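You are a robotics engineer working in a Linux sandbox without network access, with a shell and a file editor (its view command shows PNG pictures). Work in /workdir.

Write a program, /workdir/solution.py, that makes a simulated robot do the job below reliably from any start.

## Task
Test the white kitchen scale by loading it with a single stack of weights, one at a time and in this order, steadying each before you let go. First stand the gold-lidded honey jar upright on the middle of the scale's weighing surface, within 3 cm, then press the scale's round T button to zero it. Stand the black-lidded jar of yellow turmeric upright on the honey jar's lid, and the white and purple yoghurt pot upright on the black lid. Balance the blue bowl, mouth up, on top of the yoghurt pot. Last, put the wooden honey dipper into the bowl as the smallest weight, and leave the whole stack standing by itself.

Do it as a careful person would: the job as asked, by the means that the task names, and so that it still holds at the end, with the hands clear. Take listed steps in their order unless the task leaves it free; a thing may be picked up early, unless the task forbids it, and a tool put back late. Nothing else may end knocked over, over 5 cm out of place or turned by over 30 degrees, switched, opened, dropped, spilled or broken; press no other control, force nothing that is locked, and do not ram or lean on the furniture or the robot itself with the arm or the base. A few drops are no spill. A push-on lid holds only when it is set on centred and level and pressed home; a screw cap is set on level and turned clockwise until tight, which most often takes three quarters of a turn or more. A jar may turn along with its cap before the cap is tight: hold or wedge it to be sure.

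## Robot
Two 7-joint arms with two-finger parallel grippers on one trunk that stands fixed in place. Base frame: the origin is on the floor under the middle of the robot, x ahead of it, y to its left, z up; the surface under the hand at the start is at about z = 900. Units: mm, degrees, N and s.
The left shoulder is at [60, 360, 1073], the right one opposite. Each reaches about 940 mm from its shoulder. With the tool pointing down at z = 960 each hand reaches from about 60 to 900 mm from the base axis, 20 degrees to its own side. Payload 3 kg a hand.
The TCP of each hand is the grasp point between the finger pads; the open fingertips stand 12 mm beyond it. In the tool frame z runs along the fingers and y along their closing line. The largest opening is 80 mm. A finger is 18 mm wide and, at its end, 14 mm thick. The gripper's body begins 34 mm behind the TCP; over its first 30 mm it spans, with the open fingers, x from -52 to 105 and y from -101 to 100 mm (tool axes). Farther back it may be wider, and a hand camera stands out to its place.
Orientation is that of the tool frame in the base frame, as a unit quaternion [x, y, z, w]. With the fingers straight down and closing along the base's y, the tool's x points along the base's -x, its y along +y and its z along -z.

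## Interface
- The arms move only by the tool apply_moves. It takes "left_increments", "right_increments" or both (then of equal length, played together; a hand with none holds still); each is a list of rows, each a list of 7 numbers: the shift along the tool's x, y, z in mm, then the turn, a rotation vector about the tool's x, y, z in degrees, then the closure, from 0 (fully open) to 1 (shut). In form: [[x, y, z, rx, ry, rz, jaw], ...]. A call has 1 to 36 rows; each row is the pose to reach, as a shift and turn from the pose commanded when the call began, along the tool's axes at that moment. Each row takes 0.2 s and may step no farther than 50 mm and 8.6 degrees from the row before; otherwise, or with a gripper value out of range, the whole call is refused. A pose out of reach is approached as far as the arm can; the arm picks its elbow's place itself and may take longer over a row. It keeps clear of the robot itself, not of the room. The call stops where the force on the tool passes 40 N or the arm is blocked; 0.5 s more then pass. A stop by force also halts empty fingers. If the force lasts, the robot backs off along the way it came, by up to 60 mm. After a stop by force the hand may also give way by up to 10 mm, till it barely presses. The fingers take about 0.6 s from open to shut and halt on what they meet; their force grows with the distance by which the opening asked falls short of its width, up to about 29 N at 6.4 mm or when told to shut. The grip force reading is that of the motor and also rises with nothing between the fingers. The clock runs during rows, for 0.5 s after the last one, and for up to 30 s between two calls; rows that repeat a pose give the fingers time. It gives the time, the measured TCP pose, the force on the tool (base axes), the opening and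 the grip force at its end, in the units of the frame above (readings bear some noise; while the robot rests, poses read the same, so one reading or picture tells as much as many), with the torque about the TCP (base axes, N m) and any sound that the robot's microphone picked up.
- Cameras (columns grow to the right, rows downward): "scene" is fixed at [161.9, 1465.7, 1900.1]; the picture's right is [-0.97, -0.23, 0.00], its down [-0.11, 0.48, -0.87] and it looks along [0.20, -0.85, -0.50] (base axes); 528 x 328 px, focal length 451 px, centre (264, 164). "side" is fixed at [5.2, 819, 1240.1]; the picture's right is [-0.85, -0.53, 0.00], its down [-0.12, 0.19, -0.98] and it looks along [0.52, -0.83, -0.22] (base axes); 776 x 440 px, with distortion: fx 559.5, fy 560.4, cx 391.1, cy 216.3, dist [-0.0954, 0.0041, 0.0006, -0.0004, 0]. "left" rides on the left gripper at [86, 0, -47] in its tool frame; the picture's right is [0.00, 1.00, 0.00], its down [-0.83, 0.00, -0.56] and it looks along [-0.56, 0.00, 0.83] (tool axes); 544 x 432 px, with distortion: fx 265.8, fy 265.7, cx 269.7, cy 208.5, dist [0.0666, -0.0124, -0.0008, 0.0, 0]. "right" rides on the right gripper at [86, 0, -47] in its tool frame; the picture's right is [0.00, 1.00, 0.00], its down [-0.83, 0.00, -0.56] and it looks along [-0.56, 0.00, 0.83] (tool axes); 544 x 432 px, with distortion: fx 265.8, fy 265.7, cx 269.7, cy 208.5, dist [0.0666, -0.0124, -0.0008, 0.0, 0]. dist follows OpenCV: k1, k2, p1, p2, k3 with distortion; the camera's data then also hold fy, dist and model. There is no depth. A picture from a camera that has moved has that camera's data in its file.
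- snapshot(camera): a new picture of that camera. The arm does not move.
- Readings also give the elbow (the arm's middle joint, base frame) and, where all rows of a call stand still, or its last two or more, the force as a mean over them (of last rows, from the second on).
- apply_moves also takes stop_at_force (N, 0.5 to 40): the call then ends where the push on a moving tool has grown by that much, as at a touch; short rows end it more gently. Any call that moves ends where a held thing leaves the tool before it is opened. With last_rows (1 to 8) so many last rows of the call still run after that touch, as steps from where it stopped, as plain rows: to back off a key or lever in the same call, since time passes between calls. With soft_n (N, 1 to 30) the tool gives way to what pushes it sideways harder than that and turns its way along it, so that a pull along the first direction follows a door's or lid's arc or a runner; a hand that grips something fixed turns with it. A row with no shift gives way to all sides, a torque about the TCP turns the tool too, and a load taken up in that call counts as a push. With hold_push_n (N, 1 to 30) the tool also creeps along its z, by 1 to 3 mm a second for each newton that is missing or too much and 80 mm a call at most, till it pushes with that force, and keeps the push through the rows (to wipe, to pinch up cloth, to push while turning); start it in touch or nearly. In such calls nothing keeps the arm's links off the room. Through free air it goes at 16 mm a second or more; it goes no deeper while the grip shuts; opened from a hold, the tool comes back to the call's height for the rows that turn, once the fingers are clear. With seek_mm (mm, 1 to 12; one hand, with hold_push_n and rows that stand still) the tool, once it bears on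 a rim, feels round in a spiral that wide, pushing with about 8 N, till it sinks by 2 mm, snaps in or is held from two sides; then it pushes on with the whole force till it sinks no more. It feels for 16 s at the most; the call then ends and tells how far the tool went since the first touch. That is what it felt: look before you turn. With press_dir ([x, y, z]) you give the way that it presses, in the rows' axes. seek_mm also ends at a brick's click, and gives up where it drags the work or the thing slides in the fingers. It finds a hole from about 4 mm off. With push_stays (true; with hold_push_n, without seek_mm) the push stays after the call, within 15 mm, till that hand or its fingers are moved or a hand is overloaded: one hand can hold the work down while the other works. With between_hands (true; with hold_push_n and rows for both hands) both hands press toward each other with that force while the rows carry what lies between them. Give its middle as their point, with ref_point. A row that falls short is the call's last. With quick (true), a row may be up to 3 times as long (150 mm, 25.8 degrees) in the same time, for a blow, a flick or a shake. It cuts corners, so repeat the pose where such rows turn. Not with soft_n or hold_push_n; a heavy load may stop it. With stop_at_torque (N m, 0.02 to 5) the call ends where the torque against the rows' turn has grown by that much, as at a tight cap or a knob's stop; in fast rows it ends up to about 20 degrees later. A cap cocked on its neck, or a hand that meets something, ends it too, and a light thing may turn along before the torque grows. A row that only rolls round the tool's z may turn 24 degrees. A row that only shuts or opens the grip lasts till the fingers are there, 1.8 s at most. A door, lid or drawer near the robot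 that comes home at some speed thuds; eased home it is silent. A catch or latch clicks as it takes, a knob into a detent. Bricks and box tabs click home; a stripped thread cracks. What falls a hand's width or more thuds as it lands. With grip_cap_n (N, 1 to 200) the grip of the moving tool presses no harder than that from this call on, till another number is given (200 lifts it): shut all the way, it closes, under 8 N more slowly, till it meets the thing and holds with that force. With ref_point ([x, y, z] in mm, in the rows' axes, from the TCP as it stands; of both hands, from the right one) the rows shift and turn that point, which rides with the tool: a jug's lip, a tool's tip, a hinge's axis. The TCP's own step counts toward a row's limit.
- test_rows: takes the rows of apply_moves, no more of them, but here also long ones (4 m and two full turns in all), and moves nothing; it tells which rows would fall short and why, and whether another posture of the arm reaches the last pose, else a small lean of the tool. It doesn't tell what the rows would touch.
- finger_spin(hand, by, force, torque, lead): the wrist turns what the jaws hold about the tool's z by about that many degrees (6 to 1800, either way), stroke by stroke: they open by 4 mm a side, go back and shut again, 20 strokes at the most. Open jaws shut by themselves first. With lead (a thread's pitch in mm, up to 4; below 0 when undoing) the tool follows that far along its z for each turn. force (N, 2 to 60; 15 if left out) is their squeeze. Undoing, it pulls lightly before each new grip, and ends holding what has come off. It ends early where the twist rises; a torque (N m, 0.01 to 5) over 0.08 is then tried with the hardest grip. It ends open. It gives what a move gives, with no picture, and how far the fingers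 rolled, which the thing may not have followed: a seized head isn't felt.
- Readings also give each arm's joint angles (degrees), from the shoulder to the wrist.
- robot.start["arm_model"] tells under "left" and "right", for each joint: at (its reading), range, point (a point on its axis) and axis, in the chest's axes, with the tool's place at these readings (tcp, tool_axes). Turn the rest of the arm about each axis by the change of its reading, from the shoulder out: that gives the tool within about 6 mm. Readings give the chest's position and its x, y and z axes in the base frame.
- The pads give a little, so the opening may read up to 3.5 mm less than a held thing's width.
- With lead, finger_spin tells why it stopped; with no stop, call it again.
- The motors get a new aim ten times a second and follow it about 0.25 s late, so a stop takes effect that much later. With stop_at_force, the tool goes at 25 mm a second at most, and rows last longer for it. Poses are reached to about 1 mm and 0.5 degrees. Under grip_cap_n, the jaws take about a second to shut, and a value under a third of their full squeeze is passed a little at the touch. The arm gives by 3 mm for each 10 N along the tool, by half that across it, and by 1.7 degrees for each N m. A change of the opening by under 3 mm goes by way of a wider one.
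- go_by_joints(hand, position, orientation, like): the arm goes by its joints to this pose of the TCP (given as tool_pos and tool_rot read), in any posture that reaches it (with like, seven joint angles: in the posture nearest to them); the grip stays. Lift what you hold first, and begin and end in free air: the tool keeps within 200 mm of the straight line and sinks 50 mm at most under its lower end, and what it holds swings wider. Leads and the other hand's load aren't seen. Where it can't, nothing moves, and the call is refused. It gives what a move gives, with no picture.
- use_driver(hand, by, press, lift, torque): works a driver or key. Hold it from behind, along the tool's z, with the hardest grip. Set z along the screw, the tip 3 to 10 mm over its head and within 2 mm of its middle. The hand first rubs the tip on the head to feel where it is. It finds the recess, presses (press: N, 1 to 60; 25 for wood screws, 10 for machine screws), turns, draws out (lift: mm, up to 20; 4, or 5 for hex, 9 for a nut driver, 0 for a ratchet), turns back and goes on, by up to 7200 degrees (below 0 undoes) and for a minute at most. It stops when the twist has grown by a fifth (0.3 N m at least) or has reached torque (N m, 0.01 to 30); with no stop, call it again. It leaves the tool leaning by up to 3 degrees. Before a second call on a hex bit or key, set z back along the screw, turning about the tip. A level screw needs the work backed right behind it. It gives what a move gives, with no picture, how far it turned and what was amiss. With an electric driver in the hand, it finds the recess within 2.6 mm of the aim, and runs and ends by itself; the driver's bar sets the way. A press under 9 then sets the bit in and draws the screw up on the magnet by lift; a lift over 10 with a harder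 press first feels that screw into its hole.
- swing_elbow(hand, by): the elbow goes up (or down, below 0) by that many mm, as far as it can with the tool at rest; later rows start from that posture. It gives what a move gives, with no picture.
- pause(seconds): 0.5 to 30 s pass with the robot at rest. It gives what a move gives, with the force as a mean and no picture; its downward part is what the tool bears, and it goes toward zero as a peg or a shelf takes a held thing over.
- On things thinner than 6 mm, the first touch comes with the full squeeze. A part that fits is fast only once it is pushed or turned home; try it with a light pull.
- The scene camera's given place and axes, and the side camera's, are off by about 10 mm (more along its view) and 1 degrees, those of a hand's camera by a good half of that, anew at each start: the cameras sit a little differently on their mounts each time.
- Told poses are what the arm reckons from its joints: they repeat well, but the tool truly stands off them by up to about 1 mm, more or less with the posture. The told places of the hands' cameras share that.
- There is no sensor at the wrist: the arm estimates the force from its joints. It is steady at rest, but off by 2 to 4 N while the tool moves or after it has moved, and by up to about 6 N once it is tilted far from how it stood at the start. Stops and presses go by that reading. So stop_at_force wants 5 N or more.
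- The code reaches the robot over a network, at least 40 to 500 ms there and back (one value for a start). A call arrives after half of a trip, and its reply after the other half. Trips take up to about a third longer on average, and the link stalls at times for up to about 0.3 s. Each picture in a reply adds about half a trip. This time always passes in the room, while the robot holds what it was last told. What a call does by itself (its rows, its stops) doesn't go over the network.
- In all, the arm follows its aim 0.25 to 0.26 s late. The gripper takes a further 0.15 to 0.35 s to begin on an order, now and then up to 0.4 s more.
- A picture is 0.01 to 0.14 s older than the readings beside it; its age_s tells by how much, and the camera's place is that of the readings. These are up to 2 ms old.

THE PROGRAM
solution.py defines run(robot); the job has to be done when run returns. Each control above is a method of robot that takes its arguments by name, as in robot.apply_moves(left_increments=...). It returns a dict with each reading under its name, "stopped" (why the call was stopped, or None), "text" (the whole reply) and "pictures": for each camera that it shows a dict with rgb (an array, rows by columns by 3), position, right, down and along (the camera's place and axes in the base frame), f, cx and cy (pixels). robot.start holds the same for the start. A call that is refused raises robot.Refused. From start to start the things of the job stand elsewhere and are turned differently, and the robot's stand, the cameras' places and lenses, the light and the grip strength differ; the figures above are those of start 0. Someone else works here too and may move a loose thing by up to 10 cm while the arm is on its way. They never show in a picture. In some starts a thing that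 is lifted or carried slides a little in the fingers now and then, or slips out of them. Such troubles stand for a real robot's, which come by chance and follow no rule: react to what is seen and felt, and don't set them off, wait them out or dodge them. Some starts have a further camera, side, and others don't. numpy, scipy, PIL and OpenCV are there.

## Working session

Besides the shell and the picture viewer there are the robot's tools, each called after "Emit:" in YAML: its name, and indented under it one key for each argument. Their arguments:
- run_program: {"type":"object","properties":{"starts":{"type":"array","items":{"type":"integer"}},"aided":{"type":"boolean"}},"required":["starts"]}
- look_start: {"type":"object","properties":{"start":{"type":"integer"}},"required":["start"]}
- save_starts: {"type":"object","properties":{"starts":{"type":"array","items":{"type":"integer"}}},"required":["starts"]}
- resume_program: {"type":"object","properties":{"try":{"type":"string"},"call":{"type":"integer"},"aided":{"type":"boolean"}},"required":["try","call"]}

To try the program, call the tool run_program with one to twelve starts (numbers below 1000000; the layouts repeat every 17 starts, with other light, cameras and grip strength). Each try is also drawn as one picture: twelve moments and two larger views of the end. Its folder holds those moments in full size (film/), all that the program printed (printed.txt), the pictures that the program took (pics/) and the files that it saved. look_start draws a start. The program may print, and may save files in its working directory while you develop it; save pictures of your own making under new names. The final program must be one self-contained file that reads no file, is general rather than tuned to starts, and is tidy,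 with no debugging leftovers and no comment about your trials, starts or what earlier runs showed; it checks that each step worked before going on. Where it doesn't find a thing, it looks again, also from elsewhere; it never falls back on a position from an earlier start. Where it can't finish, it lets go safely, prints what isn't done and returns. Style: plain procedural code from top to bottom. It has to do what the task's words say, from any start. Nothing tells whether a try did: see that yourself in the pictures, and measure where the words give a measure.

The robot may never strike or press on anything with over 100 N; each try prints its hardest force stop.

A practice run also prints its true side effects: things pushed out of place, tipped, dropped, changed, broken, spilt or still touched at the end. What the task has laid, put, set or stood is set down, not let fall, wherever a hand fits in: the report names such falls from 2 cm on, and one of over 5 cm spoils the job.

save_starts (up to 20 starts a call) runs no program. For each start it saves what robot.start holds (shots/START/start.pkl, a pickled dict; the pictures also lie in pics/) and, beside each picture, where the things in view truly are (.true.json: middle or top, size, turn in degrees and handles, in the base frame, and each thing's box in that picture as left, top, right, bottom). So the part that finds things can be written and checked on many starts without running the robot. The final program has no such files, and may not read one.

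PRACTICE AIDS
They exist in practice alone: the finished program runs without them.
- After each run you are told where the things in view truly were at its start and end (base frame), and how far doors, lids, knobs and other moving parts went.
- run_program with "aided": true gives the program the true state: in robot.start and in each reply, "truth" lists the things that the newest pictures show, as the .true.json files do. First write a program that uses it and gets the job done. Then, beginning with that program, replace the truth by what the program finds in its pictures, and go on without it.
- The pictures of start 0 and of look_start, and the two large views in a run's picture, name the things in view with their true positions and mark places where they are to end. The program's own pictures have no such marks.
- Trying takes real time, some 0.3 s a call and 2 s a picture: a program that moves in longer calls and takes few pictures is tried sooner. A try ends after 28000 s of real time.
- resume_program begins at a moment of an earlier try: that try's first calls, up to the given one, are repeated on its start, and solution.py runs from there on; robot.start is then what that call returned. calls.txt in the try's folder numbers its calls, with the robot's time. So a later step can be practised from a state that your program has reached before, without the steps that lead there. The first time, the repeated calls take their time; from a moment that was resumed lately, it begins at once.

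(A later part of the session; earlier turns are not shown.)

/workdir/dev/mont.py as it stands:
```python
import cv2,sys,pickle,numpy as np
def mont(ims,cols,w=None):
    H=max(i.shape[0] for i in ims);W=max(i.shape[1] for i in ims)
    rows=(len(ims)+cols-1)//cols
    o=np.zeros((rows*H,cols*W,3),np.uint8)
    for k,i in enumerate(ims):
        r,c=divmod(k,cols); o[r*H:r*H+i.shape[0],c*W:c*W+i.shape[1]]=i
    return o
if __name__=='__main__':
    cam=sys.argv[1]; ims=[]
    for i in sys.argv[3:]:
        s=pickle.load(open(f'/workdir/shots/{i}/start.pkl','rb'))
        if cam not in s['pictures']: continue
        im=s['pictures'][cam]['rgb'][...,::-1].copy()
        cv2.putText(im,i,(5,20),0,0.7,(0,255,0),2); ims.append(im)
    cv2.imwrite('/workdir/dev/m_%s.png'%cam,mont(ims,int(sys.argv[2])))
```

```bash
cd /workdir; sed -n 1,520p solution.py
```

```text
"""Loads the kitchen scale with one stack: honey jar, (zero), turmeric jar, yoghurt pot, bowl, honey dipper.

Things are found in the hand cameras' pictures by outline and colour. Units are mm, degrees and N.
A pose is [x, y, z, yaw, pitch, roll] of the TCP in the base frame; with all angles 0 the fingers point
down and the hand camera is on the robot's side. Points in a level plane are complex numbers, x + iy.
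"""
from types import SimpleNamespace

import cv2
import numpy as np
from scipy.optimize import least_squares
from scipy.spatial.transform import Rotation

TABLE = 900.0
WOOD = np.array([1.2, 1, 0.85])     # the worktop's red, green and blue, against which pictures are balanced
PAN = TABLE + 18            # height of the weighing surface
CRUISE = TABLE + 170        # the TCP travels no lower than this
SHOULDER_HEIGHT, UPPER_ARM, FOREARM = 1073, 327, 393
REACH = 710                 # the farthest that the wrist's centre is taken from the shoulder
SIDE = {'left': 1, 'right': -1}
OTHER = {'left': 'right', 'right': 'left'}
CAMERA = np.array([86.0, 0.0, -47.0])
POINT_DOWN = Rotation.from_quat([0, 1, 0, 0])
UP = np.array([0, 0, 1.0, 0, 0, 0])

# depth: of the grip under the top; width: what the fingers then span; leeway: allowed distance from its goal
THINGS = {
    'honey jar': SimpleNamespace(height=99, radius=35, depth=10, width=59, leeway=18),
    'turmeric jar': SimpleNamespace(height=89.5, radius=32, depth=10, width=53, leeway=8),
    'yoghurt pot': SimpleNamespace(height=67.5, radius=34, depth=15, width=63, leeway=7),
    'bowl': SimpleNamespace(height=68, radius=75, depth=19, width=11, leeway=12),
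    'dipper': SimpleNamespace(height=11, radius=20),
}
STACK = ['honey jar', 'turmeric jar', 'yoghurt pot', 'bowl']
BUTTON_TO_PAN = 104 + 55j   # in the scale's own axes
BUTTON_TO_DISPLAY = 55j
TRIES = 8


# ---------------------------------------------------------------- what the things look like from above

def circle(radius, count=48):
    """An outline: points and their normals."""
    normals = np.exp(2j * np.pi * np.arange(count) / count)
    return radius * normals, normals


def lines(*ends):
    """An outline of straight pieces."""
    points = [np.linspace(a, b, 2 + int(abs(b - a) / 5)) for a, b in ends]
    normals = [np.full(len(p), 1j * (b - a) / abs(b - a)) for p, (a, b) in zip(points, ends)]
    return np.concatenate(points), np.concatenate(normals)


def mirrored(*ends):
    """An outline of straight pieces and their mirror images across the x axis."""
    return lines(*ends, *np.conj(ends))


def band(inner, outer):
    return np.concatenate([circle(r, 13)[0] * np.exp(1j * r) for r in np.linspace(inner, outer, 3)])


def patch(x0, x1, y0, y1):
    return (np.linspace(x0, x1, 6)[:, None] + 1j * np.linspace(y0, y1, 4)).ravel()


# A look is an outline, the step in which its turn is sought (0 if round), and colour tests.
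# A test is: a map, an area, an area whose mean is taken off, the value that fails, the value that passes.
# The first test must not depend on the turn. A lying thing is placed by a point on its axis, 7 mm from its top.
DIPPER_OUTLINE = mirrored((-86 + 5j, -26 + 5j), (-15 + 8j, -6 + 12j), (-6 + 12j, 6 + 12j), (6 + 12j, 15 + 7j))
DIPPER_HEAD = ('yellow', band(3, 9), band(24, 30), 0.06, 0.14)
DIPPER_HANDLE = patch(-80, -35, -2, 2)
DIPPER_GROOVES = mirrored(*[(x + 1j, x + 4j) for x in range(-12, 2)])
LID_SIDE, JAR_NECK, POT_FOOT = patch(-4, 5, -21, 21), patch(-30, -16, -18, 18), patch(-66, -52, -14, 14)
LOOKS = {
    'button': (circle(9), 0, [
        ('light', band(12, 16), band(4, 7), 0.1, 0.25),
        ('light', band(12, 16), band(4, 7), -1.3, 0.75),
        ('yellow', band(4, 7), None, 0.28, 0.18),
        ('red', band(12, 16), None, 0.22, 0.14)]),
    'scale': (lines((-4 - 30j, 176 - 30j), (-4 + 140j, 176 + 140j), (-24 - 10j, -24 + 120j), (196 - 10j, 196 + 120j),
                    (-12 + 25j, -12 + 85j), (12 + 25j, 12 + 85j), (-10 + 25j, 10 + 25j), (-10 + 85j, 10 + 85j)), 2, [
        ('light', band(12, 16), band(4, 7), 0.0, 0.1),
        ('light', patch(18, 30, 30, 80), patch(-7, 7, 38, 72), 0.0, 0.08)]),
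    'honey jar': (circle(29.5), 0, [
        ('yellow', band(8, 24), None, 0.15, 0.26),
        ('yellow', band(8, 24), band(38, 46), 0.05, 0.15)]),
    'turmeric jar': (circle(27), 0, [
        ('light', band(31, 42), band(8, 23), 0.03, 0.3),
        ('yellow', band(8, 23), None, 0.28, 0.2),
        ('red', band(8, 23), None, 0.37, 0.25)]),
    'yoghurt pot': (circle(32.5), 0, [
        ('purple', band(29, 33), band(38, 44), 0.03, 0.1),
        ('purple', band(29, 33), None, -0.04, 0.04)]),
    'bowl': (circle(74, 96), 0, [
        ('red', band(20, 60), None, 0.22, 0.15),
        ('yellow', band(20, 60), None, 0.3, 0.2)]),
    'dipper': (DIPPER_OUTLINE, 6, [
        DIPPER_HEAD,
        ('yellow', band(3, 9), None, 0.49, 0.37),
        ('yellow', band(3, 9), DIPPER_HANDLE, 0.03, 0.1),
        ('light', DIPPER_HANDLE, patch(-80, -35, 8, 12), -0.02, 0.08),
        ('light', DIPPER_HANDLE, patch(-80, -35, -12, -8), -0.02, 0.08)]),
    'dipper in bowl': (DIPPER_OUTLINE, 6, [DIPPER_HEAD]),
    'lying honey jar': (mirrored((-85 + 35.5j, -34 + 35.5j), (-28 + 34j, -18 + 28j), (-4 + 29j, 6 + 29j),
                                 (9 + 3j, 8.5 + 24j), (-6 + 3j, -6 + 22j)), 5, [
        ('yellow', band(1, 5), band(34, 42), 0.08, 0.18),
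        ('yellow', LID_SIDE, JAR_NECK, 0.08, 0.2),
        ('yellow', LID_SIDE, patch(-70, -40, -20, 20), 0.1, 0.2),
        ('yellow', LID_SIDE, None, 0.22, 0.3)]),
    'lying turmeric jar': (mirrored((-74 + 32j, -32 + 32j), (-28 + 31j, -19 + 25j), (-3 + 27j, 7 + 27j),
                                    (10 + 3j, 9 + 23j)), 5, [
        ('light', band(32, 40), band(1, 5), 0.1, 0.3),
        ('yellow', patch(-78, -56, -20, 20), LID_SIDE, 0.07, 0.15),
        ('light', patch(14, 20, -20, 20), LID_SIDE, 0.1, 0.3)]),
    'lying yoghurt pot': (mirrored((-56 + 26j, 4 + 33j), (7.5 + 3j, 7 + 28j), (-5 + 3j, -5 + 24j),
                                   (-64 + 3j, -62 + 18j)), 5, [
        ('purple', band(2, 14), band(72, 80), 0.02, 0.05),
        ('purple', POT_FOOT, patch(12, 20, -14, 14), 0.06, 0.13),
        ('purple', POT_FOOT, patch(-1, 5, -20, 20), 0.01, 0.045)]),
}


# ---------------------------------------------------------------- finding a look in a picture

def flat(point):
    return complex(point[0], point[1])


def point_at(xy, z):
    return np.array([xy.real, xy.imag, z])


def towards(degrees):
    return np.exp(1j * np.radians(degrees))


def to_pixels(pic, points):
    x, y, depth = np.moveaxis((points - pic['position']) @ pic['axes'], -1, 0)
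    x, y = x / np.maximum(depth, 1e-3), y / np.maximum(depth, 1e-3)
    r2 = np.minimum(x * x + y * y, 4.0)
    k1, k2, p1, p2, k3 = pic.get('dist', np.zeros(5))
    gain = 1 + r2 * (k1 + r2 * (k2 + r2 * k3))
    u = x * gain + 2 * p1 * x * y + p2 * (r2 + 2 * x * x)
    v = y * gain + 2 * p2 * x * y + p1 * (r2 + 2 * y * y)
    return np.stack([pic['f'] * u + pic['cx'], pic.get('fy', pic['f']) * v + pic['cy']], -1)


def remounted(pic, mount):
    """The picture with its camera shifted and turned, in its own axes, by the six numbers of mount."""
    return dict(pic, position=pic['position'] + pic['axes'] @ mount[:3],
                axes=pic['axes'] @ Rotation.from_rotvec(np.radians(mount[3:])).as_matrix())


def colour_gains(pics):
    """The gains for red, green and blue that give the worktop in these pictures its known colour."""
    places = grid(565 + 0j, 235, 8)
    places = np.concatenate([places + 250j * side for side in (-1, 0, 1)])
    points = np.stack([places.real, places.imag, np.full(len(places), TABLE)], -1)
    colours = np.vstack([cv2.remap(pic['rgb'], to_pixels(pic, points).astype(np.float32)[None], None,
                                   cv2.INTER_NEAREST)[0] for pic in pics]).astype(float)
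    colours = colours[(colours.min(1) > 30) & (colours.max(1) < 245)]
    return WOOD / np.median(colours / colours[:, 1:2], axis=0) if len(colours) > 300 else np.ones(3)


def top_view(pic, centre, half, step):
    """Maps of colour and edge direction on the level plane through centre."""
    span = np.arange(-half, half + step, step)
    points = np.stack(np.broadcast_arrays(centre[0] + span[None, :], centre[1] + span[:, None], centre[2]), -1)
    pixels = to_pixels(pic, points).astype(np.float32)
    blur = max(0.6, 0.5 * step * pic['f'] / np.linalg.norm(centre - pic['position']))
    rgb = cv2.GaussianBlur((pic['rgb'] * pic['gains']).astype(np.float32), (0, 0), blur)
    rgb = cv2.remap(rgb, pixels, None, cv2.INTER_LINEAR, borderMode=cv2.BORDER_REPLICATE)
    (r, g, b), full = cv2.split(rgb), rgb.max(2) + 12
    view = {'corner': flat(points[0, 0]), 'step': step, 'light': np.log(rgb.mean(2) + 12),
            'yellow': (np.minimum(r, g) - b) / full, 'purple': (b - g) / full, 'red': (r - g) / full}
    edge, strength = 0, 0.015 ** 2
    for name, weight in (('light', 1), ('yellow', 2), ('red', 2)):
        smooth = weight / 8 * cv2.GaussianBlur(view[name], (0, 0), 0.8)
        slope = cv2.Sobel(smooth, -1, 1, 0) + 1j * cv2.Sobel(smooth, -1, 0, 1)
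        edge, strength = edge + slope ** 2, strength + abs(slope) ** 2
    edge = edge / strength * cv2.remap(pic['clear'], pixels, None, cv2.INTER_NEAREST)
    view['edge cos'], view['edge sin'] = edge.real.astype(np.float32), edge.imag.astype(np.float32)
    return view


def sample(view, name, places):
    """One of the view's maps at a two-dimensional array of places."""
    at = ((places - view['corner']) / view['step']).astype(np.complex64)
    values = np.empty(at.shape, np.float32)
    for first in range(0, len(at), 20000):
        part = at[first:first + 20000]
        values[first:first + 20000] = cv2.remap(view[name], part.real.copy(), part.imag.copy(), cv2.INTER_LINEAR)
    return values


def colour_fit(view, tests, at, turn):
    """Those of the places `at` that may pass the tests, and how well they do."""
    fit = np.ones(len(at))
    for name, area, less, fails, passes in tests:
        value = sample(view, name, at[:, None] + turn * area).mean(1)
        if less is not None:
            value -= sample(view, name, at[:, None] + turn * less).mean(1)
        fit = fit * np.clip((value - fails) / (passes - fails), 0, 1)
        at, fit = at[fit > 0.4], fit[fit > 0.4]
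    return at, fit


def outline_fit(view, outline, at, turn):
    places, wanted = at[:, None] + turn * outline[0], (turn * outline[1]) ** 2
    return (sample(view, 'edge cos', places) * wanted.real + sample(view, 'edge sin', places) * wanted.imag).mean(1)


def grid(centre, radius, step):
    span = step * np.arange(-int(radius / step), int(radius / step) + 1)
    offsets = (span[:, None] + 1j * span).ravel()
    return centre + offsets[abs(offsets) <= radius]


def match(pic, look, centre, radius, skip=()):
    """The best fit of a look within radius of centre, at its height: score (about 1 if good), point and heading."""
    outline, turn_step, tests = LOOKS[look]
    size = abs(outline[0]).max() + 25
    view = top_view(pic, centre, radius + size, 2)
    places = grid(flat(centre), radius, 2)
    for place in skip:
        places = places[abs(places - place) > 25]
    places, _ = colour_fit(view, tests[:1], places, 1)
    grooves = top_view(pic, centre, radius + 15, 1) if look.startswith('dipper') and radius < 150 else None
    score, best, best_turn = 0.0, flat(centre), 1
    for turn in towards(np.arange(0, 360, turn_step or 360)):
        at, colour = colour_fit(view, tests[::-1], places, turn)
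        scores = colour * outline_fit(view, outline, at, turn)
        if grooves:     # they tell the handle from a streak of light beside the head
            scores *= 0.8 + 0.7 * outline_fit(grooves, DIPPER_GROOVES, at, turn)
        if scores.max(initial=0) > score:
            score, best, best_turn = scores.max(), at[scores.argmax()], turn

    view = top_view(pic, point_at(best, centre[2]), size, 1)
    at, turns = grid(best, 5, 0.5), best_turn * towards(np.arange(-turn_step, turn_step + 1))
    fine = np.array([outline_fit(view, outline, at, turn) for turn in turns])
    weights = np.maximum(fine - 0.85 * fine.max(), 0) + 1e-12
    return SimpleNamespace(look=look, score=score, point=point_at(np.average(at, weights=weights.sum(0)), centre[2]),
                           heading=np.angle(turns @ weights.sum(1), deg=True))


# ---------------------------------------------------------------- moving

def shoulder(hand):
    return 60 + 360j * SIDE[hand]


def bearing(hand, point):
    return np.angle(flat(point) - shoulder(hand), deg=True)


def wound(angle, near):
    return near + (angle - near + 180) % 360 - 180


def mid_yaw(hand, point):
    """The yaw at which the wrist is in the middle of its range."""
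    return bearing(hand, point) - 45 * SIDE[hand]


def make_pose(hand, point, yaw, pitch=0, roll=0):
    return np.array([*point, wound(yaw, mid_yaw(hand, point)), pitch, roll])


def turn_of(pose):
    return Rotation.from_euler('ZYX', pose[3:], degrees=True) * POINT_DOWN


def backed(pose, distance):
    """The pose drawn back along the fingers."""
    return np.r_[pose[:3] - turn_of(pose).apply([0, 0, distance]), pose[3:]]


def pose_now(job, hand):
    turn = Rotation.from_quat(job.now[hand + '_tool_rot']) * POINT_DOWN.inv()
    yaw, pitch, roll = turn.as_euler('ZYX', degrees=True)
    job.yaw[hand] = wound(yaw, job.yaw[hand])
    return np.array([*job.now[hand + '_tool_pos'], job.yaw[hand], pitch, roll])


def unit(vector):
    return vector / np.linalg.norm(vector)


def wrist(hand, pose):
    """Where the wrist's centre is at this pose, counted from the shoulder."""
    fingers = turn_of(pose).apply([0, 0, 1])
    arm = pose[:3] - 207 * fingers - point_at(shoulder(hand), SHOULDER_HEIGHT)
    return arm - 88 * unit(arm - (arm @ fingers) * fingers)


def stretch(hand, pose):
    return np.linalg.norm(wrist(hand, pose))


def forearm(hand, pose):
    """Points from the wrist's centre to the elbow, which is taken to stand a little below its highest place."""
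    length, way = stretch(hand, pose), unit(wrist(hand, pose))
    along = (UPPER_ARM ** 2 - FOREARM ** 2 + length ** 2) / (2 * length)
    elbow = along * way + 0.8 * np.sqrt(max(UPPER_ARM ** 2 - along ** 2, 0)) * unit(UP[:3] - way[2] * way)
    return point_at(shoulder(hand), SHOULDER_HEIGHT) + np.linspace(length * way, elbow, 9)


def within_range(hand, poses):
    return all(stretch(hand, pose) < REACH + 1 and abs(pose[3] - mid_yaw(hand, pose)) < 170 for pose in poses)


def path_between(hand, start, goal):
    """Poses along the straight line, drawn in toward the shoulder where the arm would be stretched."""
    path = np.linspace(start, goal, 13)
    for pose in path[1:]:
        for _ in range(12):
            excess = stretch(hand, pose) - REACH
            if excess > 0.5:
                pose[:3] -= point_at(excess * towards(bearing(hand, pose)), 0)
    return path


def rows_for(job, hand, poses):
    now = pose_now(job, hand)
    back, spin, rows = turn_of(now).inv(), np.zeros(3), []
    for pose in poses:
        short = np.degrees((back * turn_of(pose)).as_rotvec())
        long = short * (1 - 360 / max(np.linalg.norm(short), 1e-9))
        spin = min(short, long, key=lambda way: np.linalg.norm(way - spin))
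        rows.append([*back.apply(pose[:3] - now[:3]), *spin, job.jaw[hand]])
    return {hand + '_increments': np.array(rows, float).tolist()}


def glide(job, hand, goal, speed=35, slack=5, **options):
    """Moves to goal, easing in and out, at speed mm a row. Tells whether it came within slack."""
    for _ in range(8):
        path = path_between(hand, pose_now(job, hand), goal)
        steps = np.diff(path, axis=0)
        steps = np.maximum(np.linalg.norm(steps[:, :3], axis=1), 5 * np.linalg.norm(steps[:, 3:], axis=1))
        run_up = np.r_[0, np.cumsum(steps + 1e-6)]
        length = min(run_up[-1], 26 * speed, 700)
        time = np.linspace(0, 1, 3 + int(1.25 * length / speed))
        pace = np.cumsum(np.minimum(0.2, np.minimum(time[1:], 1 - time[:-1])))
        poses = np.array([np.interp(length * pace / pace[-1], run_up, part) for part in path.T]).T
        job.now = job.robot.apply_moves(**rows_for(job, hand, poses), **options)
        if job.now['stopped'] or length == run_up[-1]:
            break
    miss = goal - pose_now(job, hand)
    return not job.now['stopped'] and max(np.linalg.norm(miss[:3]), 2 * np.linalg.norm(miss[3:])) < slack


def grip(job, hand, closure):
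    job.jaw[hand] = closure
    job.now = job.robot.apply_moves(**{hand + '_increments': [[0, 0, 0, 0, 0, 0, closure]]})
    return job.now[hand + '_gripper_width']


def holding(job, hand):
    return job.jaw[hand] == 1 and job.now[hand + '_gripper_width'] > 3


def gaps(job, hand, pose, besides=()):
    """How far the hand and arm at this pose stay from each known thing, both taken as simple solids.

    The things named in besides don't count where the hand is at work on them.
    """
    balls = np.array([(0, 47, 3, 11), (0, -47, 3, 11), (0, 60, -22, 14), (0, -60, -22, 14), (-25, 0, -62, 30),
                      *[(0, y, -62, 30) for y in (-75, -38, 0, 38, 75)], (78, 0, -62, 36), (0, 0, -130, 55),
                      (0, 0, -215, 70)], float)
    centres = np.vstack([pose[:3] + turn_of(pose).apply(balls[:, :3]), forearm(hand, pose)])
    radii = np.r_[balls[:, 3], np.full(len(centres) - len(balls), 75)]
    return np.array([1e3] + [
        1e3 if name in besides and abs(flat(top) - flat(pose)) < 100 else
        (np.hypot(np.maximum(np.linalg.norm(centres[:, :2] - top[:2], axis=1) - THINGS[name].radius, 0),
                  np.maximum(centres[:, 2] - top[2], 0)) - radii).min()
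        for name, top in job.tops.items()])


def route(job, hand, start, goal, floor=CRUISE):
    """The poses to pass, up, across and down: no lower than floor, and over the stack if it is in the way."""
    for height in (floor, max([floor] + [top[2] + 50 for top in job.tops.values()])):
        rise, sink = (path_between(hand, pose, pose + UP * max(0, height - pose[2]))[-1] for pose in (start, goal))
        if min(gaps(job, hand, pose).min() for pose in path_between(hand, rise, sink)) > 25:
            break
    return [rise] * int(start[2] < height - 2) + [sink] * int(goal[2] < height - 2) + [goal]


def travel(job, hand, goal, floor=CRUISE, speed=35):
    """Goes to goal by a clear route. Tells whether it arrived."""
    job.hand = hand
    *vias, goal = route(job, hand, pose_now(job, hand), goal, floor)
    return all(glide(job, hand, via, speed, slack=25) for via in vias) and glide(job, hand, goal, speed)


def twisted(job, hand):
    """Whether the first and third joints have wound up against each other, which costs reach."""
    joints = job.now[hand + '_joint angles']
    return abs(joints[0] - joints[2]) > 130


def park(job, hand):
    """Takes the open hand up and aside. An arm that is twisted or doesn't get there goes by its joints."""
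    job.jaw[hand] = 0
    rest = make_pose(hand, (350, 400 * SIDE[hand], 1290), 0, 20)
    if np.linalg.norm(pose_now(job, hand) - rest) > 30:
        travel(job, hand, rest)
    astray = np.linalg.norm(pose_now(job, hand) - rest) > 30
    if astray or twisted(job, hand):
        try:
            job.now = job.robot.go_by_joints(hand=hand, position=rest[:3].tolist(), like=[0, -30, 0, 115, 0, 115, 0],
                                             orientation=turn_of(rest).as_quat().tolist())
            job.yaw[hand] = 0
        except job.robot.Refused:
            if astray:
                raise RuntimeError(f'the {hand} arm could not be parked') from None


def in_reach(job, hand, poses):
    path = [pose_now(job, hand)]
    for pose in route(job, hand, path[0], poses[0]) + list(poses[1:]):
        far = np.linalg.norm(pose[3:] - path[-1][3:]) > 40
        path += list(path_between(hand, path[-1], pose)[2::2]) if far else [pose]
    try:
        return 'every row is in reach' in job.robot.test_rows(**rows_for(job, hand, path[1:]))['text']
    except job.robot.Refused:
        return False


def choose(job, plans, point, besides=(), margin=0):
    """The hand and poses of the best plan that is clear by margin and in reach, or None.

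    plans(hand) lists (cost, poses). The hand on the point's side is asked first; the other one is parked.
    """
    leftward = point[1] - (job.pan.imag if job.pan else 0) + 30 * SIDE[job.hand]
    for hand in sorted(SIDE, key=lambda name: -leftward * SIDE[name]):
        rated = []
        for cost, poses in plans(hand):
            if within_range(hand, poses):
                room = np.min([gaps(job, hand, pose, besides) for pose in poses], axis=0)
                failed = sum(np.linalg.norm(pose - poses[0]) < 25 for pose in job.failed)
                if room.min() > margin:
                    rated.append((cost + 300 * failed + (np.maximum(35 - room, 0) ** 2).sum(), poses))
        if rated:
            park(job, OTHER[hand])
            if twisted(job, hand):
                park(job, hand)
        for _, poses in sorted(rated, key=lambda plan: plan[0])[:25]:
            if in_reach(job, hand, poses):
                return hand, poses
    return None


# ---------------------------------------------------------------- looking

def snap(job, hand):
    """A picture of the hand's camera, with the mount corrected and the fingers masked."""
    pic = dict(job.robot.snapshot(camera=hand)['pictures'][hand], gains=job.gains[hand])
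    pic['axes'] = np.array([pic['right'], pic['down'], pic['along']], float).T
    pic = remounted(pic, job.mount[hand])
    pic['clear'] = np.ones(pic['rgb'].shape[:2], np.uint8)
    pose, half = pose_now(job, hand), job.now[hand + '_gripper_width'] / 2
    for side in (-1, 1):
        finger = [(x, side * (half + y), z) for z, ys in ((13, (-2, 16)), (-10, (-2, 20)), (-40, (8, 42)))
                  for x in (-11, 11) for y in ys]
        corners = to_pixels(pic, pose[:3] + turn_of(pose).apply(finger))
        cv2.fillConvexPoly(pic['clear'], cv2.convexHull(corners.astype(np.int32)), 0)
    return pic


def camera_pose(hand, eye, yaw, pitch):
    """The pose that brings the hand's camera to the point eye."""
    return make_pose(hand, eye - turn_of([0, 0, 0, yaw, pitch, 0]).apply(CAMERA), yaw, pitch)


def look_at(job, point, distance, swing=0):
    """A picture of the point from about that distance, or None.

    It is taken from straight above where the arm can; with a swing, at a slant from that side, against glare.
    """
    def plans(hand):
        for rank, (pitch, slant) in enumerate(((20, 0), (8, 0), (10, 12), (0, 24), (-12, 36), (-20, 48))):
            for further in (0, 50, 110, 180):
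                yaw = bearing(hand, point) / 2 + swing * SIDE[hand]
                back = (distance + further) * towards(slant)
                pose = camera_pose(hand, point + point_at(-back.imag * towards(yaw), back.real), yaw, pitch)
                if pose[2] > CRUISE - 20:
                    yield 60 * rank + further + 300 * (swing != 0 and slant == 0), [pose]

    plan = choose(job, plans, point, margin=30)
    if plan is None:
        return None
    hand, (pose,) = plan
    job.jaw[hand] = 0
    travel(job, hand, pose)
    return snap(job, hand)


def support(job, xy):
    """The height of the surface at xy: the scale's top or the table."""
    local = (xy - job.pan) / job.scale_turn if job.pan else np.inf
    return PAN if -128 < local.real < 92 and abs(local.imag) < 85 else TABLE


def lying(look):
    return look.startswith('lying ')


def level(look):
    """How high a look's outline lies over the surface under the thing."""
    if look == 'button':
        return PAN + 2 - TABLE
    return THINGS[look.removeprefix('lying ')].radius if lying(look) else THINGS[look].height


def best_match(pic, looks, xy, radius, ground, skip):
    """The best fit of any of the looks; a lying one has to fit a little better."""
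    matches = [match(pic, look, point_at(xy, ground + level(look)), radius, skip) for look in looks]
    return max(matches, key=lambda found: found.score - 0.06 * lying(found.look))
```

```bash
cd /workdir; sed -n 520,1010p solution.py
```

```text
    return max(matches, key=lambda found: found.score - 0.06 * lying(found.look))


def measure(job, looks, xy, radius, ground=None):
    """Looks closely near xy, till a thing is seen well where it was expected. Gives the match, or None."""
    swings = [40, 0] if len(job.failed) > 1 else [0, 40]        # after repeated misses, from another side first
    distance = 280 if looks == ['bowl'] and not ground else 190
    for _ in range(5):
        under = ground or (TABLE if looks == ['button'] else support(job, xy))
        pic = look_at(job, point_at(xy, under + level(looks[0])), distance, swings[0])
        found = pic and best_match(pic, looks, xy, radius, under, job.ruled_out)
        if found and found.score > 0.5 and abs(flat(found.point) - xy) > 15:
            xy = flat(found.point)
        elif found and found.score > 0.62:
            return found
        elif len(swings) == 1:
            break
        else:
            del swings[0]
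    return None


def search(job, looks, hint=None):
    """Yields closely measured matches: round the hint first, then from all over the table."""
    stands = [(x + 1j * y, 420) for x in (430, 680) for y in (-280, 280)]
    stands += [(x + 1j * y, 280) for x in (400, 600, 800) for y in (0, -250, 250)]
    if hint is not None:
        found = measure(job, looks, hint, 130)
        if found:
            yield found
        stands = [(hint, 330)] + sorted(stands, key=lambda stand: abs(stand[0] - hint) - 2 * stand[1])
    for xy, distance in stands:
        pic = look_at(job, point_at(xy, TABLE), distance)
        skip = list(job.ruled_out)
        for _ in range(2 if pic else 0):
            seen = best_match(pic, looks, xy, 0.9 * distance, TABLE, skip)
            if seen.score < 0.45:
                break
            skip.append(flat(seen.point))
            found = measure(job, looks, skip[-1], 70)
            if found:
                yield found


def locate(job, name):
    """Finds a thing that is not on the stack, standing or lying."""
    looks = [look for look in (name, 'lying ' + name) if look in LOOKS]
    found = next(search(job, looks, flat(job.tops[name]) if name in job.tops else None), None)
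    if found is None:
        raise RuntimeError(f'the {name} was not found')
    job.tops[name] = found.point
    return found


def survey(job):
    """Balances the cameras' colours and notes roughly where things are. Gives the likeliest place of the button."""
    best = {}
    for hand, side in SIDE.items():
        pics = {}
        for x, pitch in ((430, 25), (560, 12)):
            travel(job, hand, make_pose(hand, (x, 300 * side, 1295), 0, pitch))
            pics[x + 80 + 220j * side] = snap(job, hand)
        park(job, hand)
        job.gains[hand] = colour_gains(pics.values())
        for xy, pic in pics.items():
            for look in ('button', *THINGS):
                seen = match(dict(pic, gains=job.gains[hand]), look, point_at(xy, TABLE + level(look)), 380)
                if seen.score > (best[look].score if look in best else 0.55):
                    best[look] = seen
    job.tops = {name: best[name].point for name in THINGS if name in best}
    return flat(best['button'].point) if 'button' in best else None


def calibrate(job, hand, button):
    """Finds how the hand's camera really sits on its mount, from views of the button from all round."""
    side = SIDE[hand]
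    park(job, OTHER[hand])
    views = []
    for x, y, z, yaw, pitch in ((15, 185, 375, 0, 25), (5, -10, 260, -70, 20), (-15, 90, 235, -10, 0),
                                (-105, 20, 200, -10, 0), (-85, 5, 245, 60, 20), (95, 80, 380, 40, 30),
                                (0, 0, 230, 0, 25), (-60, 110, 300, -45, 15), (40, 30, 280, 75, 15)):
        travel(job, hand, camera_pose(hand, button + (x, y * side, z), yaw * side, pitch))
        pic = snap(job, hand)
        seen = match(pic, 'button', button, 35)
        if seen.score > 0.5:
            views.append((pic, to_pixels(pic, seen.point)))
        if len(views) == 6:
            break

    def misses(guess):
        seen = [to_pixels(remounted(pic, guess[:6]), guess[6:]) - pixel for pic, pixel in views]
        return np.r_[2 * np.ravel(seen), guess[:6] / (5, 5, 9, 0.5, 0.5, 0.5), guess[8] - button[2]]

    while len(views) >= 4:
        fit = least_squares(misses, np.r_[np.zeros(6), button], loss='soft_l1')
        pixels_off = np.linalg.norm(fit.fun[:2 * len(views)].reshape(-1, 2), axis=1) / 2
        if pixels_off.max() < 2.5:
            job.mount[hand] = job.mount[hand] + fit.x[:6]
            return np.r_[fit.x[6:8], button[2]]
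        del views[pixels_off.argmax()]
    return None


def see_scale(job, xy):
    """Measures the scale whose button is near xy. Gives the picture, or None if it isn't there."""
    for distance, swing in ((260, 0), (310, 40), (360, -40)):
        pic = look_at(job, point_at(xy, PAN + 2), distance, swing)
        spots = []
        for _ in range(4 if pic else 0):        # a digit on the display may pass for the button
            button = match(pic, 'button', point_at(xy, PAN + 2), 120, spots)
            spots.append(flat(button.point))
            scale = match(pic, 'scale', point_at(spots[-1], PAN), 4)
            if button.score > 0.45 and scale.score > 0.5:
                job.button, job.scale_turn = spots[-1], towards(scale.heading)
                job.pan = job.button + job.scale_turn * BUTTON_TO_PAN
                return pic
    return None


def find_scale(job, hint):
    """Finds the scale, and calibrates both hand cameras on its button."""
    for found in search(job, ['button'], hint):
        if see_scale(job, flat(found.point)):
            button = point_at(job.button, PAN + 2)
            for hand in SIDE:
                button = button if button is None else calibrate(job, hand, button)
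            if button is not None and see_scale(job, flat(button)):
                return
    raise RuntimeError('the scale was not found')


def shows_zero(job, pic):
    """Whether the writing on the display is as short as '0 g'."""
    middle = job.button + job.scale_turn * BUTTON_TO_DISPLAY
    across = np.arange(-26, 27)
    view = top_view(pic, point_at(middle, PAN), 40, 1)
    light = sample(view, 'light', middle + job.scale_turn * (np.arange(-8, 9)[:, None] + 1j * across))
    ink = np.percentile(light, 80) - light.min(0)
    return np.ptp(across[ink >= 0.45 * ink.max()]) < 37


# ---------------------------------------------------------------- handling

def still_there(job, hand, found):
    """Whether the hovering hand sees the thing where it was. A lying one can't be judged from there."""
    if lying(found.look):
        return True
    seen = match(snap(job, hand), found.look, found.point, 14)
    turned = abs(wound(seen.heading - found.heading, 0))
    return seen.score > 0.45 and np.linalg.norm(seen.point - found.point) < 6 and turned < 12


def take(job, name, found, hand, hover, grasp, closure, width):
    """Hovers over the thing and grips it. Tells whether it is held."""
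    job.jaw[hand] = closure
    if travel(job, hand, hover) and still_there(job, hand, found):
        if glide(job, hand, grasp, 12, stop_at_force=15) and abs(grip(job, hand, 1) - width) < 6:
            return True
        let_go(job, hand, closure)
    print(f'no grip on the {name}; looking again')
    job.failed.append(hover)
    if sum(np.linalg.norm(pose[:2] - hover[:2]) < 10 for pose in job.failed) > 3:
        job.ruled_out.append(flat(found.point))
    return False


def let_go(job, hand, closure):
    grip(job, hand, closure)
    glide(job, hand, backed(pose_now(job, hand), 55), 12)


def touch_down(job, hand, pose, past=7, force=5, speed=3):
    """Lowers the hand to pose and at most `past` mm on. Tells whether it touched; an early touch has to repeat."""
    last = np.inf
    for _ in range(6):
        glide(job, hand, pose - past * UP, speed, stop_at_force=force)
        z = pose_now(job, hand)[2]
        if not job.now['stopped'] or z < pose[2] + 2.5 or last - z < 1.5:
            break
        last = z
    return bool(job.now['stopped'])


def set_down(job, name, hand, pose, floor):
    """Carries the load over pose and lowers it till it stands steady. Tells whether it does."""
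    if not (holding(job, hand) and travel(job, hand, pose + 20 * UP, floor, 22)):
        return False
    if name in ('bowl', 'dipper'):      # held off centre: pressing down would lever them
        touch_down(job, hand, pose, past=1.5)
    elif touch_down(job, hand, pose) and holding(job, hand):
        glide(job, hand, pose_now(job, hand) - 1.2 * UP, 3)
    else:
        return False
    job.now = job.robot.pause(seconds=0.8)
    return holding(job, hand)


def lower_load(job, hand):
    """Takes the hand straight down till what it holds rests on something."""
    pose = pose_now(job, hand)
    glide(job, hand, np.r_[pose[:2], TABLE, pose[3:]], 5, stop_at_force=8)


def give_up_load(job, name, hand, grasp, floor, closure):
    """After a carry that failed: puts the thing back if it is still held, else notes where it slipped."""
    if holding(job, hand):
        print(f'the {name} could not be set down; putting it back')
        if not set_down(job, name, hand, grasp, floor) and holding(job, hand):
            lower_load(job, hand)
    else:
        print(f'the {name} slipped out of the fingers')
    job.tops[name] = point_at(flat(pose_now(job, hand)), TABLE + THINGS[name].height)
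    let_go(job, hand, closure)


def stack_on(job, name, found, base):
    """Moves a standing thing on to the point base."""
    thing, top = THINGS[name], found.point
    new_top = base + (0, 0, thing.height)

    def jar_plans(hand):
        for yaw in range(-105, 106, 15):
            grasp = make_pose(hand, top - (0, 0, thing.depth), yaw)
            yield abs(yaw), [backed(grasp, thing.depth + 40), grasp, make_pose(hand, new_top - (0, 0, thing.depth), 0)]

    def bowl_plans(hand):       # the fingers pinch the wall, leaning as it does
        side = SIDE[hand]
        for yaw in side * np.arange(-65, 86, 15):
            wall = point_at(70 * towards(yaw + 90 * side), -thing.depth)
            grasp, goal = (make_pose(hand, rim + wall, yaw, 0, -21 * side) for rim in (top, new_top))
            yield abs(yaw - 25 * side), [backed(grasp, 70), grasp, goal]

    plan = choose(job, bowl_plans if name == 'bowl' else jar_plans, top, besides=[name])
    if plan is None:
        print(f'the {name} is out of reach')
        job.ruled_out.append(flat(top))
        return
    hand, (hover, grasp, goal) = plan
    closure = 0.55 if name == 'bowl' else 0
    if not take(job, name, found, hand, hover, grasp, closure, thing.width):
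        return
    del job.tops[name]
    if top[2] - thing.height == TABLE:
        job.spare.append((flat(top), thing.radius))
    floor = max(base[2] + 25, TABLE + 120) + thing.height - thing.depth
    if set_down(job, name, hand, goal, floor):
        if name == 'yoghurt pot':       # its rim may rest on the pads: they loosen and sink clear before they part
            grip(job, hand, 1 - (job.now[hand + '_gripper_width'] + 4) / 80)
            glide(job, hand, goal, 3, stop_at_force=8)
        let_go(job, hand, closure)
        job.tops[name] = new_top
    else:
        give_up_load(job, name, hand, grasp, floor, closure)


def stand_up(job, name, found):
    """Takes a lying jar or pot by its top end and tips it upright, its foot just over the surface.

    Where the arm can't do that, the thing is only swung round, so that the next try comes from another side.
    """
    thing, along = THINGS[name], towards(found.heading)
    ground, length = found.point[2] - thing.radius, thing.height - 7
    middle = flat(found.point) - along * (length - thing.height / 2)

    def plans(hand):
        for cost, flip, pitch, tip in ((0, 0, 50, -90), (40, 0, 40, -90), (100, 180, -22, 90),
                                       (900, 0, 0, 0), (900, 180, 0, 0)):
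            grasp = make_pose(hand, found.point, found.heading + flip, pitch)
            twist = abs(grasp[3] - mid_yaw(hand, grasp))
            for swing in (0, 40, -40, 80, -80, 130, -130) if tip else (80, -80):
                poses = []
                for share in np.linspace(0, 1, 7):
                    rise = towards(abs(tip) * share)
                    xy = middle + along * towards(swing * share) * (length - thing.height / 2) * rise.real
                    z = ground + length * rise.imag + thing.radius * rise.real + 3 * (share > 0)
                    poses.append(np.r_[point_at(xy, z), grasp[3] + swing * share, pitch + tip * share, 0])
                yield cost + abs(swing) / 2 + 3 * max(0, twist - 130), [backed(grasp, 70)] + poses

    plan = choose(job, plans, found.point, besides=[name])
    if plan is None:
        print(f'the lying {name} is out of reach')
        job.ruled_out.append(flat(found.point))
        return
    hand, (hover, grasp, *arc) = plan
    if not take(job, name, found, hand, hover, grasp, 0, thing.width + 2):
        return
    if all(holding(job, hand) and glide(job, hand, pose, 12, slack=10, stop_at_force=20)
           for pose in arc + [arc[-1] + 12 * UP]):
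        touch_down(job, hand, arc[-1] - 3 * UP)
    elif holding(job, hand):
        glide(job, hand, grasp, 5, stop_at_force=8)
    job.tops[name] = point_at(middle, ground + thing.height)
    let_go(job, hand, 0)


def count_stack(job, most):
    """Looks for the uppermost of the first `most` things on the stack. Gives how many stand there."""
    for count in range(most, 0, -1):
        base = base_for(job, count - 1)
        found = measure(job, [STACK[count - 1]], flat(base), 45, base[2])
        if found:
            job.tops[found.look] = found.point
            return count
    return 0


def base_for(job, count):
    """The point on which the next thing stands when `count` things are stacked."""
    return job.tops[STACK[count - 1]] if count else point_at(job.pan, PAN)


def zero_scale(job):
    """Presses the T button with the shut fingertips, till the display shows zero."""
    def plans(hand):
        for yaw in range(-105, 106, 15):
            press = make_pose(hand, point_at(job.button, PAN + 15), yaw)
            yield abs(yaw) / 2 - gaps(job, hand, press).min(), [press + 14 * UP, press]

    for force in (8, 10, 13):
        plan = choose(job, plans, point_at(job.button, PAN))
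        if plan is None:
            break
        hand, (hover, press) = plan
        grip(job, hand, 1)
        if travel(job, hand, hover):
            touch_down(job, hand, press, force=force, speed=1.2)
        glide(job, hand, pose_now(job, hand) + 40 * UP, 20)
        glide(job, hand, press + (CRUISE - press[2]) * UP)
        pic = see_scale(job, job.button)
        if pic and shows_zero(job, pic):
            return
        job.failed.append(hover)
    raise RuntimeError('the scale could not be zeroed')


def add_to_stack(job, count):
    """One try at the next thing of the stack. Gives how many things then stand there."""
    name = STACK[count]
    before = job.tops.get(name)
    found = locate(job, name)
    if before is not None and before[2] == found.point[2] and np.linalg.norm(before - found.point) > 40:
        job.spare.append((flat(before), THINGS[name].radius - 15))
    if found.look != name:
        print(f'the {name} lies on its side; standing it up')
        stand_up(job, name, found)
        return count
    stack_on(job, name, found, base_for(job, count))
    if name in job.tops and job.tops[name] is found.point:      # it was not gripped
        return count
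    for last_look in (False, False, True):
        stands = count_stack(job, count + 1)
        if stands <= count:
            return stands
        if count == 0:
            see_scale(job, job.button)
        base = base_for(job, count)
        off = abs(flat(job.tops[name] - base))
        print(f'the {name} stands {off:.1f} mm off centre')
        if off < THINGS[name].leeway or last_look:
            break
        stack_on(job, name, SimpleNamespace(look=name, point=job.tops[name], heading=0), base)
    if count == 0:
        if off > 28:
            raise RuntimeError('the honey jar could not be centred')
        zero_scale(job)
    return stands


def dipper_plans(job, hand, head, heading):
    """The ways in which an upright hand can take the dipper by its neck and lower it into the bowl."""
    rim, neck = job.tops['bowl'], head + point_at(-29 * towards(heading), 2.5)
    for flip in (0, 180):
        grasp, yaw = make_pose(hand, neck, heading + flip), bearing(hand, rim)
        inside = make_pose(hand, rim + point_at(7 * towards(yaw + flip), -24), yaw)
        poses = [grasp + 65 * UP, grasp, path_between(hand, inside, inside + 69 * UP)[-1], inside]
        if within_range(hand, poses):
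            yield abs(grasp[3] - bearing(hand, neck)), poses


def fetch_dipper(job, found):
    """Takes a dipper that lies far out by its head, with a leaning hand, and lays it on a vacated place."""
    def plans(hand):
        outward = wound(2 * found.heading, 2 * bearing(hand, found.point)) / 2
        for spot, free in job.spare:
            cramped = 2 * (75 - free) + 4 * max(0, 240 - abs(spot - job.pan))
            for cost, flip, pitch in ((0, 0, -15), (30, 0, -20), (100, 180, 35)):
                for askew in (0, 15, -15, 30, -30, 45, -45):
                    turn = bearing(hand, point_at(spot, 0)) - outward - askew
                    head = point_at(spot + 35 * towards(found.heading + turn), TABLE + 11)
                    if any(any(dipper_plans(job, each, head, found.heading + turn)) for each in SIDE):
                        grasp = make_pose(hand, found.point + (0, 0, 6), outward + askew + flip, pitch)
                        goal = make_pose(hand, head + (0, 0, 6), grasp[3] + turn, pitch)
                        yield cost + cramped + 8 * abs(askew), [grasp + 70 * UP, grasp, goal]

    plan = choose(job, plans, found.point, besides=['dipper'])
    if plan is None:
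        raise RuntimeError('the dipper is out of reach')
    hand, (hover, grasp, goal) = plan
    if not take(job, 'dipper', found, hand, hover, grasp, 0.4, 21):
        return
    del job.tops['dipper']
    if set_down(job, 'dipper', hand, goal + UP, CRUISE):
        job.tops['dipper'] = point_at(flat(goal), TABLE + 11)
        let_go(job, hand, 0.4)
    else:
        give_up_load(job, 'dipper', hand, grasp, CRUISE, 0.4)


def add_dipper(job):
    """One try at laying the dipper in the bowl. Tells whether it was carried off."""
    found = locate(job, 'dipper')
    plan = choose(job, lambda hand: dipper_plans(job, hand, found.point, found.heading), found.point,
                  besides=['dipper', 'bowl'])
    if plan is None:
        fetch_dipper(job, found)
        return False
    hand, (hover, grasp, over, inside) = plan
    if not take(job, 'dipper', found, hand, hover, grasp, 0.5, 9):
        return False
    del job.tops['dipper']
    if not (travel(job, hand, over, over[2], 25) and holding(job, hand)):
        give_up_load(job, 'dipper', hand, grasp, CRUISE, 0.5)
        return True
    for _ in range(2):
        if glide(job, hand, inside, 5, stop_at_force=5):
            break
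    job.now = job.robot.pause(seconds=0.8)
    let_go(job, hand, 0.72)
    return True


def dipper_in_bowl(job):
    rim = job.tops['bowl']
    for swing in (0, 40):
        pic = look_at(job, rim, 170, swing)
        if pic and match(pic, 'dipper in bowl', rim - (0, 0, 36), 60).score > 0.4:
            return True
    return False


# ---------------------------------------------------------------- the job

def load_scale(job):
    find_scale(job, survey(job))
    tries = [0] * (len(STACK) + 1)
    while tries[job.count] < TRIES:
        before = job.count
        tries[before] += 1
        if before < len(STACK):
            job.count = add_to_stack(job, before)
        elif add_dipper(job):
            job.count = count_stack(job, before)
            if job.count == before and dipper_in_bowl(job):
                return
        if job.count != before:
            job.failed, job.ruled_out = [], []
        if job.count < before:
            print('part of the stack has come down; looking for it')
            for name in STACK[job.count:before + 1]:
                locate(job, name)
    raise RuntimeError(f'{TRIES} tries did not place the {list(THINGS)[job.count]}')


def run(robot):
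    job = SimpleNamespace(
        robot=robot, now=robot.start, hand='right',     # the latest readings, and the hand last used
        jaw=dict.fromkeys(SIDE, 0), yaw=dict.fromkeys(SIDE, 0),
        mount={hand: np.zeros(6) for hand in SIDE},     # corrections of the cameras' places
        gains={hand: np.ones(3) for hand in SIDE},      # and of their colours
        button=None, pan=None, scale_turn=None,         # the scale's button, middle and heading
        tops={},                                        # where the top of each thing was last seen
        spare=[],                                       # vacated places on the table, each with its free radius
        failed=[], ruled_out=[],                        # poses and places that came to nothing
        count=0)                                        # how many things stand on the scale
    try:
        load_scale(job)
        print('done: the scale was zeroed and the whole stack stands')
    except (RuntimeError, robot.Refused) as trouble:
        print(f'not finished: {trouble}; still to be placed: {", ".join(list(THINGS)[job.count:])}')
    for hand in SIDE:
        try:
            if holding(job, hand):
                lower_load(job, hand)
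                let_go(job, hand, 0)
            park(job, hand)
        except (RuntimeError, robot.Refused) as trouble:
            print(trouble)
```

```bash
cd /workdir; ls runs/036_start328 runs/036_start328/pics runs/036_start328/film; cat runs/036_start328/printed.txt; cat dev/pv.py
```

```text
runs/036_start328:
calls.txt
film
film.png
pics
printed.txt
solution.py

runs/036_start328/film:
00_0s.png
01_27s.png
02_47s.png
03_75s.png
04_94s.png
05_118s.png
06_140s.png
07_180s.png
08_212s.png
09_265s.png
10_312s.png
11_369s.png

runs/036_start328/pics:
000_left.json
000_left.png
000_right.json
000_right.png
000_scene.json
000_scene.png
000_side.json
000_side.png
002_left.json
002_left.png
004_left.json
004_left.png
009_right.json
009_right.png
011_right.json
011_right.png
017_right.json
017_right.png
020_right.json
020_right.png
024_left.json
024_left.png
027_left.json
027_left.png
029_left.json
029_left.png
032_left.json
032_left.png
034_left.json
034_left.png
037_left.json
037_left.png
041_right.json
041_right.png
043_right.json
043_right.png
046_right.json
046_right.png
048_right.json
048_right.png
051_right.json
051_right.png
053_right.json
053_right.png
057_right.json
057_right.png
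060_right.json
060_right.png
065_right.json
065_right.png
083_right.json
083_right.png
087_right.json
087_right.png
099_right.json
099_right.png
104_left.json
104_left.png
108_left.json
108_left.png
118_left.json
118_left.png
121_left.json
121_left.png
125_left.json
125_left.png
128_left.json
128_left.png
132_left.json
132_left.png
148_left.json
148_left.png
151_left.json
151_left.png
156_left.json
156_left.png
160_left.json
160_left.png
163_left.json
163_left.png
167_left.json
167_left.png
185_left.json
185_left.png
189_right.json
189_right.png
194_right.json
194_right.png
207_right.json
207_right.png
212_right.json
212_right.png
216_right.json
216_right.png
231_right.json
231_right.png
235_right.json
235_right.png
248_right.json
248_right.png
251_right.json
251_right.png
the honey jar stands 1.3 mm off centre
the turmeric jar slipped out of the fingers
the turmeric jar stands 0.4 mm off centre
no grip on the yoghurt pot; looking again
the yoghurt pot stands 2.4 mm off centre
the bowl stands 2.6 mm off centre
done: the scale was zeroed and the whole stack stands
import sys,cv2,glob,numpy as np
sys.path.insert(0,'/workdir/dev')
from mont import mont
run=sys.argv[1]; sc=float(sys.argv[2]); cols=int(sys.argv[3])
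fs=sorted(f for f in glob.glob(run+'/pics/*.png') if not f.split('/')[-1].startswith('000'))
idx=[int(i) for i in sys.argv[4:]] or range(len(fs))
ims=[]
for i in idx:
    im=cv2.resize(cv2.imread(fs[i]),None,fx=sc,fy=sc,interpolation=cv2.INTER_AREA if sc<1 else cv2.INTER_CUBIC)
    cv2.putText(im,f"{i} {fs[i].split('/')[-1][:-4]}",(3,14),0,0.5,(0,255,0),1); ims.append(im)
cv2.imwrite('/workdir/dev/v.png',mont(ims,cols))
```

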